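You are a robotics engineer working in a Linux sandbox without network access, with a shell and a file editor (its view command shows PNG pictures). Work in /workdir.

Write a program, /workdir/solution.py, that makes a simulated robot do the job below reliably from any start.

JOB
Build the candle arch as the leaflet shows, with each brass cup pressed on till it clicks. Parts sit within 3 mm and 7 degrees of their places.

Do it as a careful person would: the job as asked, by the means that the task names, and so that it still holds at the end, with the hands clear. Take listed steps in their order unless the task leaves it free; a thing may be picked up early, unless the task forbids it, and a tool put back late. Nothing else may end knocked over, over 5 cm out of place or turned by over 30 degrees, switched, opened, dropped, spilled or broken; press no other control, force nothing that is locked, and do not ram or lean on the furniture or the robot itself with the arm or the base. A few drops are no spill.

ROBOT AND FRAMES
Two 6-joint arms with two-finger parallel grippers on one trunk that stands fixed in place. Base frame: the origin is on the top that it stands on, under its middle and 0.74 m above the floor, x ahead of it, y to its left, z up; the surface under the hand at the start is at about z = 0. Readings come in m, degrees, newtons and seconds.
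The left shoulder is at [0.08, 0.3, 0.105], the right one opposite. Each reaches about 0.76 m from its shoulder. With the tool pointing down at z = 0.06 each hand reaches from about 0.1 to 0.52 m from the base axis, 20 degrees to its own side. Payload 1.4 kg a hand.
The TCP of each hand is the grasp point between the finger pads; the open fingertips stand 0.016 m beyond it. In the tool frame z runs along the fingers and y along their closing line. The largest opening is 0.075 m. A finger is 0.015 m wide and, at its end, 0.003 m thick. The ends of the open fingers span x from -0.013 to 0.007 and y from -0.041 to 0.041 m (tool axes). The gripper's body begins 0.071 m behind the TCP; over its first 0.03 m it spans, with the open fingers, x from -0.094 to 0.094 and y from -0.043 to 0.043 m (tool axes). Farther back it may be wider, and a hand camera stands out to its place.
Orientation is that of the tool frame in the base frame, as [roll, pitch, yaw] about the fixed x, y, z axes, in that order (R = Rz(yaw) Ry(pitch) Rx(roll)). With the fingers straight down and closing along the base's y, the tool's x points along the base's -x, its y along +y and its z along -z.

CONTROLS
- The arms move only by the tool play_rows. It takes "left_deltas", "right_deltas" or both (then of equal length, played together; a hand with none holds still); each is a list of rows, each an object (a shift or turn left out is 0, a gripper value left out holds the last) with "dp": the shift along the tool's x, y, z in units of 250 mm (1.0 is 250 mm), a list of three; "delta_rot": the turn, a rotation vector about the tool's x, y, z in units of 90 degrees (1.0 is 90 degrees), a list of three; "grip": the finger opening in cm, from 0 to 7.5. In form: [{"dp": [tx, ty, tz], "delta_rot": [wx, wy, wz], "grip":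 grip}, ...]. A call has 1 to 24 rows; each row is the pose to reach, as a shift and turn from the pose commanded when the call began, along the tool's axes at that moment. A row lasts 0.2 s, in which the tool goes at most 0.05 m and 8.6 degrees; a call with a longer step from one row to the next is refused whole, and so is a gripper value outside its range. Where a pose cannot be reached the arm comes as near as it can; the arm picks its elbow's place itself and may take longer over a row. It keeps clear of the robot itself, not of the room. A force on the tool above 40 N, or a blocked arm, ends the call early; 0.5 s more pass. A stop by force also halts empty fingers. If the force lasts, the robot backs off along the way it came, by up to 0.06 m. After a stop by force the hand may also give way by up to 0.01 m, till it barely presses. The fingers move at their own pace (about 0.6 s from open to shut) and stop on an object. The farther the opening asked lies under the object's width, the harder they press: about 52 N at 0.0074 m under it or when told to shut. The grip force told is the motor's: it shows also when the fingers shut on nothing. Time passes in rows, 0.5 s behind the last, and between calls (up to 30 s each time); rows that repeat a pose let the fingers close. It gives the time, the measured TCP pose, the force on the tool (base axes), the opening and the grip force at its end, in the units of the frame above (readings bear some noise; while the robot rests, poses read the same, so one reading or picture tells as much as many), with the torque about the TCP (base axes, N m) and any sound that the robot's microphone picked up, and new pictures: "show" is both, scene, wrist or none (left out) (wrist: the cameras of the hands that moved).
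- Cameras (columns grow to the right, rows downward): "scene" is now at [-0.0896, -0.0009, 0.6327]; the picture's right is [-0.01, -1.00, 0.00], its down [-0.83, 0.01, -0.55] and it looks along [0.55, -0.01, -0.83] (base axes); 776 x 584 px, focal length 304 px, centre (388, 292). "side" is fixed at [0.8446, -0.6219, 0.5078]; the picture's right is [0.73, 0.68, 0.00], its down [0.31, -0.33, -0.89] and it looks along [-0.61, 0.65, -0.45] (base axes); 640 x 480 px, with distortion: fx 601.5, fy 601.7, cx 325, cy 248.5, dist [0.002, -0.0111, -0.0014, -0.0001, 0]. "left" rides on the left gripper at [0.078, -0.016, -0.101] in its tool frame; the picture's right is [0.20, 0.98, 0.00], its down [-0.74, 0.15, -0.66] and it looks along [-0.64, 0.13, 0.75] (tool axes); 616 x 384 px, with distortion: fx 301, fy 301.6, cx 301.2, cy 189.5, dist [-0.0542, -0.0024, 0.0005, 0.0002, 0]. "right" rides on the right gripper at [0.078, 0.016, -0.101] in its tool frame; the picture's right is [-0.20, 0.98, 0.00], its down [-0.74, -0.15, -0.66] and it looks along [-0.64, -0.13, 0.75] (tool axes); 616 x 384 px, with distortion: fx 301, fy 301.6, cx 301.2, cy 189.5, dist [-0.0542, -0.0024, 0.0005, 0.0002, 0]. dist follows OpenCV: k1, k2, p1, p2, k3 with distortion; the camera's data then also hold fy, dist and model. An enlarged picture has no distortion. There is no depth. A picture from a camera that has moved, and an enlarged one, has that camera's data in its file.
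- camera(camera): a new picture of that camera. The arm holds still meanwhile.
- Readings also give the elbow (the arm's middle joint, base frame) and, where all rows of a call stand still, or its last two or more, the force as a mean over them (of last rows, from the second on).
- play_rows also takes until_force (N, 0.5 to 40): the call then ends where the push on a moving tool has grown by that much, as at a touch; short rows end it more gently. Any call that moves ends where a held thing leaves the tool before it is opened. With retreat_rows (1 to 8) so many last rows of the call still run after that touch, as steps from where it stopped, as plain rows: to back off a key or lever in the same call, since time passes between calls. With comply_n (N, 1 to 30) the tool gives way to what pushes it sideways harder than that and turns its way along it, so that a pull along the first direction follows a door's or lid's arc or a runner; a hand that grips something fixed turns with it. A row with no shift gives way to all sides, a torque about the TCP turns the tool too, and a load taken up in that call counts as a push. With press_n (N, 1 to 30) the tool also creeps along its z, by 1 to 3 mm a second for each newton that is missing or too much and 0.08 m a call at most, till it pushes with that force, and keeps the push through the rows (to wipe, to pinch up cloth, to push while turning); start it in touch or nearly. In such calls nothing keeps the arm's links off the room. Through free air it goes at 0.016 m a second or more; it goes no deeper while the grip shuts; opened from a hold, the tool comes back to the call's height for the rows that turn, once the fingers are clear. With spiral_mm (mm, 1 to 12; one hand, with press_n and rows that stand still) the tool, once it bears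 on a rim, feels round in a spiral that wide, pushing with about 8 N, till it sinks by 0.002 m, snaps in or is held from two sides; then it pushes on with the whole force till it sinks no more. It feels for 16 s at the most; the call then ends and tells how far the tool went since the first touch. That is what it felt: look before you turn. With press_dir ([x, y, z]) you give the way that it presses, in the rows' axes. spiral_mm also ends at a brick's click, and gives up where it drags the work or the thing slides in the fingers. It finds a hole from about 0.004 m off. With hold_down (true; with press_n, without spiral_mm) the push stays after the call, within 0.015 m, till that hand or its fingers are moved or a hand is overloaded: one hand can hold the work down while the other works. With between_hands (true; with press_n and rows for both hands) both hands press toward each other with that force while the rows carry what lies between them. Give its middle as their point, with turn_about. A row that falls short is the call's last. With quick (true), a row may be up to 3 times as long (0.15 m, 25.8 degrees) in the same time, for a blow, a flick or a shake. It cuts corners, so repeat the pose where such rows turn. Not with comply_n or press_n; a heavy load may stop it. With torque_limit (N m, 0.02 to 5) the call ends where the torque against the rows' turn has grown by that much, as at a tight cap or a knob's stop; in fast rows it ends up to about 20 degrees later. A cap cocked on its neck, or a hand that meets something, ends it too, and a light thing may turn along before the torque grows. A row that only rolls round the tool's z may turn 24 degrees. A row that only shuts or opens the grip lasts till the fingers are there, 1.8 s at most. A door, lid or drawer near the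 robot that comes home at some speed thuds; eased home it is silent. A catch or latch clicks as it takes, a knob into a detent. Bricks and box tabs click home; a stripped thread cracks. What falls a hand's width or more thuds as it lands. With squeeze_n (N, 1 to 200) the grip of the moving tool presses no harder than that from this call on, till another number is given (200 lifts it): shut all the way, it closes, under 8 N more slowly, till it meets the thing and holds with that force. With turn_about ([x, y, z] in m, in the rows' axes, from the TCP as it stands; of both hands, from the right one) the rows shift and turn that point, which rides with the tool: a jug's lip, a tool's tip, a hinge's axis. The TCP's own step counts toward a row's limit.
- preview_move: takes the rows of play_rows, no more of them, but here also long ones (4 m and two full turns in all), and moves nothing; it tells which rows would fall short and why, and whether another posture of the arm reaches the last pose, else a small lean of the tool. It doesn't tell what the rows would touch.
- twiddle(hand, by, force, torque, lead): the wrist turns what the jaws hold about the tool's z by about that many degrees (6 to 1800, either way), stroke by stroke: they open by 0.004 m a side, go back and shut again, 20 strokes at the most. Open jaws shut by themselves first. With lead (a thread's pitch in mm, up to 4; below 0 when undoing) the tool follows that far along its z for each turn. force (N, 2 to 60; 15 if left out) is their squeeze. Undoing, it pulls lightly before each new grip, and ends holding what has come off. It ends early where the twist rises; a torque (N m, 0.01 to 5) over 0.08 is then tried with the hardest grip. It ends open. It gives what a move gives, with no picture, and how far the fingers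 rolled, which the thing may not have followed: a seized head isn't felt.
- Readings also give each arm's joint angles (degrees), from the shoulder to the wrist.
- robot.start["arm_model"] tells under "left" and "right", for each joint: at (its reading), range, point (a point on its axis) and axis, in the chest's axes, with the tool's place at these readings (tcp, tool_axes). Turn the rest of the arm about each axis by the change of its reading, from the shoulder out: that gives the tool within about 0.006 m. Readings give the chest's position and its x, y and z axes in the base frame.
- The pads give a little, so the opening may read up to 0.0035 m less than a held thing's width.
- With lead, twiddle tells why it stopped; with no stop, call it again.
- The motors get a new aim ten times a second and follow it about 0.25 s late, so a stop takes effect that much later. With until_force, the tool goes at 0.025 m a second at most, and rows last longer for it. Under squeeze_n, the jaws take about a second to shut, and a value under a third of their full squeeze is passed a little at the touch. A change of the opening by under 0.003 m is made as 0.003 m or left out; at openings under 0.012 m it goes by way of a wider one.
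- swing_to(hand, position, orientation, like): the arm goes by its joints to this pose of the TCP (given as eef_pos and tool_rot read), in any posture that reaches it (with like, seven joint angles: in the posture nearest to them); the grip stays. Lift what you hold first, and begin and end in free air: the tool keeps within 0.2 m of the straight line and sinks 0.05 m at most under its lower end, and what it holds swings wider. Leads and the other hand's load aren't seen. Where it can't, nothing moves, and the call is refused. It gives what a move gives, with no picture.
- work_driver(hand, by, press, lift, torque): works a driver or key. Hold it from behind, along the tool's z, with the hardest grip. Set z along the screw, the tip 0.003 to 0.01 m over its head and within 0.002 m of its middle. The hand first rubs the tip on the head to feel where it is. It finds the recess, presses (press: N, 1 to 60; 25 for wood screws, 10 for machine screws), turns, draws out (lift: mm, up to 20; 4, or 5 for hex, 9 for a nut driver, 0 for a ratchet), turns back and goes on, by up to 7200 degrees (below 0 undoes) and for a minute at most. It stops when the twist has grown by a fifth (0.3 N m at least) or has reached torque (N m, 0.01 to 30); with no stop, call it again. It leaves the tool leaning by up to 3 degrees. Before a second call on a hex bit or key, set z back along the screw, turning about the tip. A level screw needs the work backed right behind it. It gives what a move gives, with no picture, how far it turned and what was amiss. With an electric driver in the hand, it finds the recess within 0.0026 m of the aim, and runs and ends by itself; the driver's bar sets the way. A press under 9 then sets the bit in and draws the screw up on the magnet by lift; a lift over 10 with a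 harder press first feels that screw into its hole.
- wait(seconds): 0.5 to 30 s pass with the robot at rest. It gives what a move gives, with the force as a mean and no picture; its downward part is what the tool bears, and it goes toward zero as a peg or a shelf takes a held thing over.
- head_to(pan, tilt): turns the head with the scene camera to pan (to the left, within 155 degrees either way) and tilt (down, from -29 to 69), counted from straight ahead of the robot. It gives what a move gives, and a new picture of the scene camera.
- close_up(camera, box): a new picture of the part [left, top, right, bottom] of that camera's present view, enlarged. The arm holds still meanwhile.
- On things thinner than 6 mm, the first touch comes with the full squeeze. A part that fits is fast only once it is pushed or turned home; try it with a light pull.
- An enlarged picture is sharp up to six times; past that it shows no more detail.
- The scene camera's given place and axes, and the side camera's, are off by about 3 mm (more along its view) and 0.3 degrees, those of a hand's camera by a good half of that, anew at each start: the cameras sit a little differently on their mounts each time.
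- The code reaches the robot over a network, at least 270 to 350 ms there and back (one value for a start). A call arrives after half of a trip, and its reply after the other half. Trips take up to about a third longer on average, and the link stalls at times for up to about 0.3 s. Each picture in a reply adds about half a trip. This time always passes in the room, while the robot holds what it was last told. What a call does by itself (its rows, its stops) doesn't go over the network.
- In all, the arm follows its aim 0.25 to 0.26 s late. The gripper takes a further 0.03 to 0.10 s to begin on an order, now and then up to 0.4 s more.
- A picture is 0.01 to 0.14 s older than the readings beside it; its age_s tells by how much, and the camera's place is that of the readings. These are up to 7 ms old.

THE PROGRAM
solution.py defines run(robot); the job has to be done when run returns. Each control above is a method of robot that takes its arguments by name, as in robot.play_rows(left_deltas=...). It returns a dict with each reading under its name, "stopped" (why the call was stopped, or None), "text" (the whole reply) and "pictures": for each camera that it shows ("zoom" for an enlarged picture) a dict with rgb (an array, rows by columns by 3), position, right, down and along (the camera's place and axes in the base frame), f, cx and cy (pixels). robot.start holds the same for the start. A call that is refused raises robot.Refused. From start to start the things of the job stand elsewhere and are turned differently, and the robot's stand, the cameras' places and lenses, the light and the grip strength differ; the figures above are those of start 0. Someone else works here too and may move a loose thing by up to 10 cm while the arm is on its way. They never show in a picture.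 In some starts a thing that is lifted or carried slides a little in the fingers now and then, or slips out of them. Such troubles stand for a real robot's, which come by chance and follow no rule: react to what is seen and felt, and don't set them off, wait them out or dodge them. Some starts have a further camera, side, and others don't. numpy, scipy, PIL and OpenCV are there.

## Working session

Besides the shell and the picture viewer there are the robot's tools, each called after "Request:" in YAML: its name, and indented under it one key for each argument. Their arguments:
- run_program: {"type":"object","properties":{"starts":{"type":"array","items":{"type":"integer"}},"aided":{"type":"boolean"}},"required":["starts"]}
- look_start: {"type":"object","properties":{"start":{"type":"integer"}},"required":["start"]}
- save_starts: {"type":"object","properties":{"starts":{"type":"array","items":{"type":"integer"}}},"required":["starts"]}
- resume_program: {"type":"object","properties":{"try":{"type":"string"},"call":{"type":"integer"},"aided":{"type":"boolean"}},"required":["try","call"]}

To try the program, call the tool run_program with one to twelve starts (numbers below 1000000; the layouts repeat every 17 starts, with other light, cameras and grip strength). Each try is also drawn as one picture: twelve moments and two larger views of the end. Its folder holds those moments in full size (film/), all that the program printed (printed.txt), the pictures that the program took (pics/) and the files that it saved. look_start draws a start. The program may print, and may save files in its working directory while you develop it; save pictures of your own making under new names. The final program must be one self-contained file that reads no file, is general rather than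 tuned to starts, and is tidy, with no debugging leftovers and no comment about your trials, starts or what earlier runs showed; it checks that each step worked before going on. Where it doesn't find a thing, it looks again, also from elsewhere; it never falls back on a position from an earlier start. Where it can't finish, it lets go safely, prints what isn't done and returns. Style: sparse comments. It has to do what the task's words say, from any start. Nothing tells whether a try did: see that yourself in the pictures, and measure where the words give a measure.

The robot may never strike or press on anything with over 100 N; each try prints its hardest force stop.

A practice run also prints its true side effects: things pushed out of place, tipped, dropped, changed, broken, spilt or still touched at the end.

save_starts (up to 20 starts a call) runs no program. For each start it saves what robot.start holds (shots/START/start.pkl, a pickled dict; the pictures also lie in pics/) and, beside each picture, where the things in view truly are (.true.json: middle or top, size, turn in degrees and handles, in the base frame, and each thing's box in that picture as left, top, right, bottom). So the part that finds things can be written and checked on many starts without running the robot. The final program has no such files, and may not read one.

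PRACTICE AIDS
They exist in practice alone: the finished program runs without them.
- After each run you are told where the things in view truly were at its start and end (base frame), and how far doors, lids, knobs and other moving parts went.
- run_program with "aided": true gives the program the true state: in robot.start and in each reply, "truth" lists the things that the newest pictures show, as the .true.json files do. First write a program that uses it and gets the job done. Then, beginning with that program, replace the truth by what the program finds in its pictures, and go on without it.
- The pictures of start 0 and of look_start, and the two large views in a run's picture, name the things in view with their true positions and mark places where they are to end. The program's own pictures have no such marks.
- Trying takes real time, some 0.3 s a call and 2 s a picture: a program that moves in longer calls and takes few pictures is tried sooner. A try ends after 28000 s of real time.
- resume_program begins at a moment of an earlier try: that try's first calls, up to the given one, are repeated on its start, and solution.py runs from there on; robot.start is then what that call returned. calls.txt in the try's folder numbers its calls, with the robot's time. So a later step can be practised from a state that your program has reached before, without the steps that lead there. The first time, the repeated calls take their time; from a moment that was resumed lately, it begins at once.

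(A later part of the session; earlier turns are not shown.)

```bash
cd /workdir && wc -l dev/src/*.py && cat dev/src/50_arm.py
```

```text
  137 dev/src/10_base.py
  190 dev/src/20_things.py
  154 dev/src/30_view.py
  109 dev/src/40_fit.py
  215 dev/src/50_arm.py
  285 dev/src/60_world.py
  144 dev/src/70_plan.py
  516 dev/src/80_job.py
 1750 total
# ---------------------------------------------------------------- arms

OPEN = 75
GAIN = np.array([1, 1, 1, 1, .985, 1])
STIFFNESS = np.array([330, 300, 350, 28, 15, 15]) * 1000
SLACK = np.array([.03, .08, .06, .15, .16, .16]) * DEG
FINGER_BALLS = np.array([(x, thick / 2, z, thick / 2) for z, thick, back, count in (
    (14.5, 3, -7, 3), (7, 3.6, -12, 3), (-1, 4.6, -19, 3), (-10, 6.5, -27, 3), (-21, 10, -37, 3), (-33, 15, -49, 3), (-50, 22, -65, 3))
    for x in np.linspace(7 - thick / 2, back + thick / 2, count)])
FINGER_ENDS = (7, 0, 15.5), (-5, 0, 15.5)
PALM_BALLS = np.array([(x, y, -83, 18) for x in (-80, -56, -32, -8) for y in (-29, 0, 29)] + [(-44, 0, -125, 34)])
LIMB_BALLS = ((1, [(0, 0, 264, 50)]), (2, [(60, 0, 60, 42), (150, 0, 60, 38), (245, 0, 60, 44)]), (4, [(0, 0, 0, 40), (0, 0, 52, 38)]))


def filled(frames, hand):
    """The balls on an arm's tool and those in its limbs."""
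    return np.concatenate([carry_balls(frames[j], np.array(balls, float)) for j, balls in ((-1, hand), *LIMB_BALLS)], -2)


def camera_pose(picture):
    return frame(np.c_[picture['right'], picture['down'], picture['along']], np.array(picture['position']) * 1000)


class Posture(Body):
    """The tool of an arm at one reading."""

    def __init__(self, arm):
        super().__init__(None, Unknown(*np.array([.1, .12, .12, .25, .2, .15]) * DEG), arm.stand)
        self.read, self.zero, self.known_for = arm.read, arm.zero, None

    @property
    def local(self):
        q = self.read * GAIN + self.zero.value + self.error.value
        if not np.array_equal(q, self.known_for):
            self.known_for, self.base = q, chain(q)[-1]
        return self.base

    @property
    def unknowns(self):
        return [self.zero] + super().unknowns


class Arm:
    """One arm. Its angles q are as read; its poses are corrected by what the pictures have told."""

    def __init__(self, robot, hand, side):
        self.robot, self.hand, self.side, self.reading = robot, hand, side, robot.start
        self.home = shift(60, 300 * side)
        self.stand = Body(nudged(self.home, (0, 0, 0, 0, -DEG, 0)), Unknown(12, 2.5, 2, .25 * DEG, .5 * DEG, .05 * DEG))
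        self.zero = Unknown(*np.array([.4, .7, .4, 2.8, 1.5, 3.2]) * DEG)
        self.mount = wobble(1.8, 1.8, .15, .15)
        self.eye = inverse(self.home @ chain(self.read)[-1]) @ camera_pose(robot.start['pictures'][hand])
        self.head = point(camera_pose(robot.start['pictures']['scene']))
        self.goal, self.slack, self.push = self.read, np.zeros(6), np.zeros(6)
        self.posture, self.opening = Posture(self), OPEN
        self.load = self.hold = self.width = self.back = None
        self.clicked, self.failures = False, []
        self.parked = np.array([135 * side, 15, -30, 80, 0, 0]) * DEG
        self.neighbour = Thing(UPPER_ARM, shift(60, -300 * side) @ chain(self.parked * (-1, 1, 1, 1, 1, 1))[1])

    @property
    def read(self):
        axes = Rotation.from_euler('xyz', self.reading[f'{self.hand}_tool_rot'], degrees=True).as_matrix()
        return solve(inverse(self.home) @ frame(axes, np.array(self.reading[f'{self.hand}_eef_pos']) * 1000))

    @property
    def gap(self):
        return self.reading[f'{self.hand}_finger_gap'] * 1000

    @property
    def force(self):
        return np.array(self.reading[f'{self.hand}_wrist_force'])

    @property
    def tool(self):
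        return self.frames(self.read)[-1]

    @property
    def in_hand(self):
        return inverse(self.posture.pose) @ self.load.pose

    @property
    def fingers(self):
        return [Thing(finger, shift(y=side * self.gap / 2), parent=self.posture) for side, finger in FINGERS.items()]

    @property
    def body(self):
        frames = self.frames(self.read)
        limbs = (UPPER_ARM, 1), (FOREARM, 2), (WRIST, 4), (PALM, 6), (CAMERAS[self.side], 6)
        return [Thing(shape, frames[j]) for shape, j in limbs] + [Thing(f.shape, frames[6] @ f.base) for f in self.fingers]

    def frames(self, q):
        stand = self.stand.pose
        return [stand @ f for f in chain(q * GAIN + self.zero.value + self.posture.error.value)]

    def angles(self, tool):
        return (solve(inverse(self.stand.pose) @ tool) - self.zero.value - self.posture.error.value) / GAIN

    def margin(self, q):
        """Degrees to the nearest joint limit, or to where the wrist comes over the shoulder."""
        spare = np.minimum(q + np.minimum(self.zero.value, 0) - LIMITS[0], LIMITS[1] - q - np.maximum(self.zero.value, 0))
        return np.nan_to_num(np.minimum(spare.min(-1) / DEG, (outreach(q) - 60) / 5), nan=-90)

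    def hand_balls(self, opening):
        """Balls that fill the hand, in the tool frame, for one or more openings."""
        fingers = FINGER_BALLS + np.multiply.outer(opening, [[0, .5, 0, 0]])
        camera = [(x, -x / 5 * self.side, -110, radius) for x, radius in ((85, 21), (52, 10), (25, 10))]
        rest = np.broadcast_to(np.vstack([PALM_BALLS, camera]), fingers.shape[:-2] + (len(PALM_BALLS) + 3, 4))
        return np.concatenate([fingers, fingers * (1, -1, 1, 1), rest], -2)

    def screens(self, q):
        """From 0 to 1: how far the arm hides its fingers from the head camera."""
        frames = self.frames(q)
        balls, at = filled(frames, PALM_BALLS), point(frames[-1])[..., None, :]
        return ramp((norm(np.cross(balls[..., :3] - at, unit(self.head - at))) - balls[..., 3]).min(-1), 25, 0)

    def room(self, q, balls, things):
        """How clear the arm and the balls on its tool are of the things, the table and its own upper arm."""
        frames = self.frames(q)
        hand, whole = carry_balls(frames[-1], balls), filled(frames, balls)
        x, y, z = np.moveaxis(carry(inverse(frames[1]), hand[..., :3]), -1, 0)
        own = np.sqrt(x ** 2 + y ** 2 + (z - np.clip(z, 0, 264)) ** 2) - 45 - hand[..., 3]
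        return np.minimum.reduce([clearance(whole, things + [self.neighbour]), own.min(-1), 2 * (whole[..., 2] - whole[..., 3]).min(-1)])

    def rows(self, goals, last_push):
        """Rows to the goals, each a little beyond, to overcome the joints' friction."""
        back, rows = inverse(chain(self.goal + self.slack + self.push)[-1]), []
        for goal, push in zip(goals, np.linspace(self.push, last_push, len(goals) + 1)[1:]):
            self.slack = np.clip(self.slack + 10 * (goal - self.goal), -SLACK, SLACK)
            self.goal, self.push = goal, push
            step = offset(np.eye(4), back @ chain(goal + self.slack + push)[-1])
            rows.append({'dp': (step[:3] / 250).tolist(), 'delta_rot': (step[3:] / (90 * DEG)).tolist(), 'grip': self.opening / 10})
        return rows

    def play(self, goals, push=np.zeros(6), until_force=None):
        """Moves through the goals. Tells whether a touch that was asked for ended the move."""
        options = {'until_force': until_force} if until_force else {}
        for k in range(0, len(goals), 24):
            try:
                self.reading = self.robot.play_rows(**{f'{self.hand}_deltas': self.rows(goals[k:k + 24], push)}, **options)
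            except self.robot.Refused as why:
                self.rebase()
                raise Trouble(f'a move was refused: {why}')
            stopped = self.reading['stopped']
            self.clicked |= any(sound in self.reading.get('heard', '') for sound in ('snap', 'click'))
            if self.reading.get('heard') or stopped and 'as was asked' not in stopped: print('  !!', self.reading.get('heard'), stopped)  #dbg
            if stopped:
                self.rebase()
            if self.load and self.gap < self.width - 6:
                raise Trouble(f'the {self.load.shape.name} left the fingers')
            if stopped and not until_force:
                raise Trouble(f'the {self.hand} arm was stopped: {stopped}')
            if stopped:
                return True
        return False

    def rebase(self):
        """Takes the reading for the commanded pose, as holds in free air and after a stop."""
        self.goal, self.push = self.read, np.zeros(6)

    def paced(self, fine, pace=42):
        """Picks goals from a fine path, at most `pace` mm apart."""
        poses = chain(fine)[-1]
        step = offset(poses[:-1], poses[1:])
        spent = np.r_[0, np.cumsum(np.maximum(norm(step[:, :3]) / pace, norm(step[:, 3:]) / (7 * DEG)) + 1e-9)]
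        marks = np.linspace(0, spent[-1], int(np.ceil(spent[-1])) + 1)[1:]
        return np.column_stack([np.interp(marks, spent, angle) for angle in fine.T])

    def glide(self, tool, pace=12, until_force=None):
        """Moves the tool in a straight line."""
        start = self.frames(self.goal)[-1]
        fine = self.angles(np.array([nudged(start, share * offset(start, tool)) for share in np.linspace(0, 1, 12)]))
        if self.margin(fine[-1]) < -1 or np.isnan(fine).any():
            raise Trouble('a pose is out of reach')
        return self.play(self.paced(fine, pace), until_force=until_force)

    def settle(self, tool, within=.8):
        """Brings the tool to a pose in free air, correcting what the soft joints leave over."""
        for share in (1, 1, .7, .6, .6):
            self.rebase()
            self.glide(nudged(self.tool, share * offset(self.tool, tool)))
            miss = offset(self.tool, tool)
            if norm(miss[:2]) < within and abs(miss[2]) < 1.5 * within:
                return
        if norm(miss[:3]) > 5:
            raise Trouble(f'the {self.hand} hand does not get to its place')

    def rise(self, height):
        """Lifts the tool, as far as the joints allow."""
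        self.rebase()
        tools = raised(self.tool, np.arange(5, height + 1, 5.))
        tools = tools[np.logical_and.accumulate(self.margin(self.angles(tools)) > -.5)]
        if len(tools):
            self.glide(tools[-1])

    def grip(self, opening):
        self.opening = min(opening, OPEN)
        try:
            self.play([self.goal] * 2)
        except Trouble:
            # A stop by force halts the fingers too.
            self.play([self.goal] * 2)

    def press(self, force, at):
        """Presses down at a point, by leading each joint as far as it will give."""
        push = jacobian(self.frames(self.goal), at)[2] * -force / STIFFNESS
        self.play([self.goal] * (2 + int(abs(push - self.push).max() / DEG)), push)

    def look(self):
        picture = self.robot.camera(camera=self.hand)['pictures'][self.hand]
        if not np.array_equal(self.posture.read, self.read):
            self.posture = Posture(self)
        if self.load:
            self.hold.parent.parent = self.posture
        return View(picture, self.eye, self.mount, self.posture, self.fingers + [Thing(PALM, np.eye(4), parent=self.posture)])
```

```bash
cd /workdir && cat dev/src/70_plan.py
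```

```text
# ---------------------------------------------------------------- planning

LIFT, SPARE, RELAY = 42, 12, 12


class Grasps:
    """The ways to hold a shape: poses of the tool in the part's frame, each for any of the shape's spins."""

    def __init__(self, world, arms, shape):
        choice, tilt, depth = grid(range(len(shape.grips)), np.arange(-172.5, 181, 7.5) * DEG, (10, 13))
        height, width, spin = np.array(shape.grips, float)[choice].T
        pinch = shift(z=height) @ turn(Z, spin * DEG)
        tool = pinch @ turn(Y, -tilt) @ DOWN @ shift(1, 0, -depth)
        part = [Thing(shape, np.eye(4))]
        balls = carry_balls(tool, arms[0].hand_balls(width + SPARE))
        fits = (clearance(balls, part) > 1.5) & (clearance(balls[:, 2 * len(FINGER_BALLS):], part) > 8)
        self.world, self.arms, self.shape = world, arms, shape
        self.pinch, self.tool, self.width = pinch[fits], tool[fits], width[fits]
        self.cost = (.7 * choice + 5 * (spin > 0) + .5 * (depth > 10) + (np.sin(tilt) / .6) ** 2)[fits]
        self.back = np.maximum(35, shape.height - height + 24)[fits]

    def only(self, tool, width, back):
        self.tool, self.width, self.back, self.cost = tool[None], np.array([width]), np.array([back]), np.zeros(1)

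    def table(self, pose, part=None, care=1):
        """For each arm and grasp of a part at this pose: the cost, and the tool's pose at the best spin.

        `care` weighs a short, steady reach and a clear view for the head camera.
        """
        tools = pose @ self.shape.spins @ self.tool[:, None]
        costs = np.array([self.costs(arm, tools, self.world.obstacles(part), care) for arm in self.arms])
        return costs.min(2) + self.cost / 2, tools[np.arange(len(tools)), costs.argmin(2)]

    def costs(self, arm, tools, things, care):
        costs = np.full(tools.shape[:2], np.inf)
        g, s = np.nonzero(tools[..., 2, 2] < -.3)
        keep = arm.margin(arm.angles(tools[g, s])) > 1.5
        g, s = g[keep], s[keep]
        tool, back = tools[g, s], self.back[g]
        q = arm.angles(np.array([tool, tool @ shift(z=-back / 2), tool @ shift(z=-back), raised(tool, LIFT / 2), raised(tool, LIFT)]))
        margin = arm.margin(q).min(0)
        keep = margin > 1
        if keep.any():
            g, s, q, margin, tool = g[keep], s[keep], q[:, keep], margin[keep], tool[keep]
            room = np.minimum(arm.room(q[:3], arm.hand_balls(self.width[g] + SPARE / 2), things).min(0),
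                              arm.room(q[3:], arm.hand_balls(self.width[g]), things).min(0))
            cost = 6 / margin + .6 * (q[0, :, 4] ** 2 + q[0, :, 5] ** 2 / 2) + (tool[:, 2, 1] / .3) ** 2
            cost += (np.maximum(0, abs(q[..., 2]).max(0) / DEG - 42) / 9) ** 2 + (np.maximum(0, 11 - room) / 2) ** 2
            cost += care * (2.5 * arm.screens(q[0]) + (outreach(q[0]) / 430) ** 4)
            for failed in arm.failures:
                cost += 5 * np.exp(-(offset(tool, failed) ** 2 / np.repeat([20, 20 * DEG], 3) ** 2).sum(1))
            costs[g, s] = np.where(room > -2, cost, np.inf)
        return costs


class Planner:
    """Finds how to bring a part to a pose, if need be by putting it down and gripping anew. With no pose, any free spot will do."""

    def __init__(self, grasps, goal):
        self.grasps, self.world = grasps, grasps.world
        self.seat = None if goal is None else grasps.table(goal, care=5 if grasps.shape is CUP else 1)
        self.stops, self.rests = [], list(grasps.shape.rests)
        if goal is None:
            self.widen()

    def free_spots(self):
        spots = np.column_stack(grid(np.arange(150, 480, 20.), np.arange(-440, 441, 20.), [20], [0]))
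        room = clearance(spots[:, None], self.world.obstacles(), 75) - abs(spots[:, 1]) / 25
        chosen = []
        for k in np.argsort(-room):
            if room[k] > 25 and len(chosen) < 10 and all(norm(spots[k] - spot) > 70 for spot in chosen):
                chosen.append(spots[k])
        return chosen

    def widen(self):
        """Adds the places where the part could be put down in one more way."""
        shape, tilt = self.grasps.shape, self.rests.pop(0)
        yaws = np.arange(8 if tilt else 4 if len(shape.spins) == 2 else 1) * 45 * DEG
        for x, y, _, _ in self.free_spots():
            self.stops += map(self.grasps.table, self.world.resting(shape, np.array([(x, y, yaw, tilt, 0) for yaw in yaws])))

    def onward(self):
        """For each arm and grasp: what is left to pay, and the stop to go to next, or -1 for the goal."""
        stops = np.reshape([costs for costs, _ in self.stops], (-1, 2, len(self.grasps.cost)))
        if self.seat is None:
            return stops.min(0), stops.argmin(0)
        left = direct = self.seat[0]
        for _ in range(3):
            options = np.concatenate([[direct], stops + (stops + left).min((1, 2), keepdims=True) + RELAY])
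            left = options.min(0)
        return left, options.argmin(0) - 1

    def best(self, first):
        """Given the cost of starting with each (part, arm, grasp): the best of them, and where it takes the part."""
        while True:
            left, stop = self.onward()
            total = first + left
            if not self.rests or total.min() < (4 if self.stops else 1.5) * RELAY:
                break
            self.widen()
        if not np.isfinite(total.min()):
            raise Trouble(f'there is no way to bring a {self.grasps.shape.name} to its place')
        part, a, g = np.unravel_index(total.argmin(), total.shape)
        print('plan', self.grasps.shape.name, self.grasps.arms[a].hand, g, 'cost', total.min().round(1), 'relay' if stop[a, g] >= 0 else 'direct')  #dbg
        _, tools = self.stops[stop[a, g]] if stop[a, g] >= 0 else self.seat
        return part, a, g, stop[a, g] < 0, tools[a, g] @ inverse(self.grasps.tool[g])


def hoisted(q, angle):
    """The arm drawn up about its shoulder."""
    q = q - (0, angle, 0, 0, 0, 0)
    q[3] = max(q[3], min(q[3] + angle, 80 * DEG))
    return q


def overhead(q):
    return np.array([q[0], -10 * DEG, 0, 75 * DEG, 0, 0])


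def legs(*corners):
    return np.vstack([np.linspace(a, b, count) for a, b, count in zip(corners, corners[1:], (10, 36, 10))])


def travel(arm, goal, things, anyway=False):
    """Takes the arm to the joint angles over all things, slowly where it is near them. Tells whether there was a free way."""
    arm.rebase()
    balls = arm.hand_balls(arm.gap)
    if arm.load:
        balls = np.vstack([balls, carry_balls(arm.in_hand, arm.load.shape.balls)])
    ups, downs = ([hoisted(q, angle * DEG) for angle in (0, 6, 13, 22, 35)] + [overhead(q)] for q in (arm.goal, goal))
    paths = np.array([legs(arm.goal, up, down, goal) for up in ups for down in downs])
    room, tools = arm.room(paths, balls, things), arm.frames(paths)[-1]
    at, low = tools[..., :3, 3], carry(tools, balls[:, :3])[..., 2].min(-1)
    away = [at - at[:, :1], at - at[:, -1:]]
    wanted = np.minimum(30, np.minimum(room[:, :1] + norm(away[0]) / 5, room[:, -1:] + norm(away[1]) / 5))
    height = np.minimum(125, np.minimum(low[:, :1] + norm(away[0][..., :2]), low[:, -1:] + norm(away[1][..., :2])))
    cost = (wanted - room).max(1) + (height - low).max(1) / 8 + abs(np.diff(paths, axis=1)).sum((1, 2))
    cost += 100 * (arm.margin(paths).min(1) < min(0, arm.margin(arm.goal), arm.margin(goal)) - .1)
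    k = cost.argmin()
    if room[k].min() < 8: print('    travel', arm.hand, k, room[k, [0, -1]].round(), room[k].min().round(), cost[k].round(1))  #dbg
    if room[k].min() < min(3, room[k, 0], room[k, -1]) - 3 and not anyway:
        return False
    arm.play(arm.paced(paths[k], np.clip(1.1 * room[k, 1:], 12, 40)))
    return True
```

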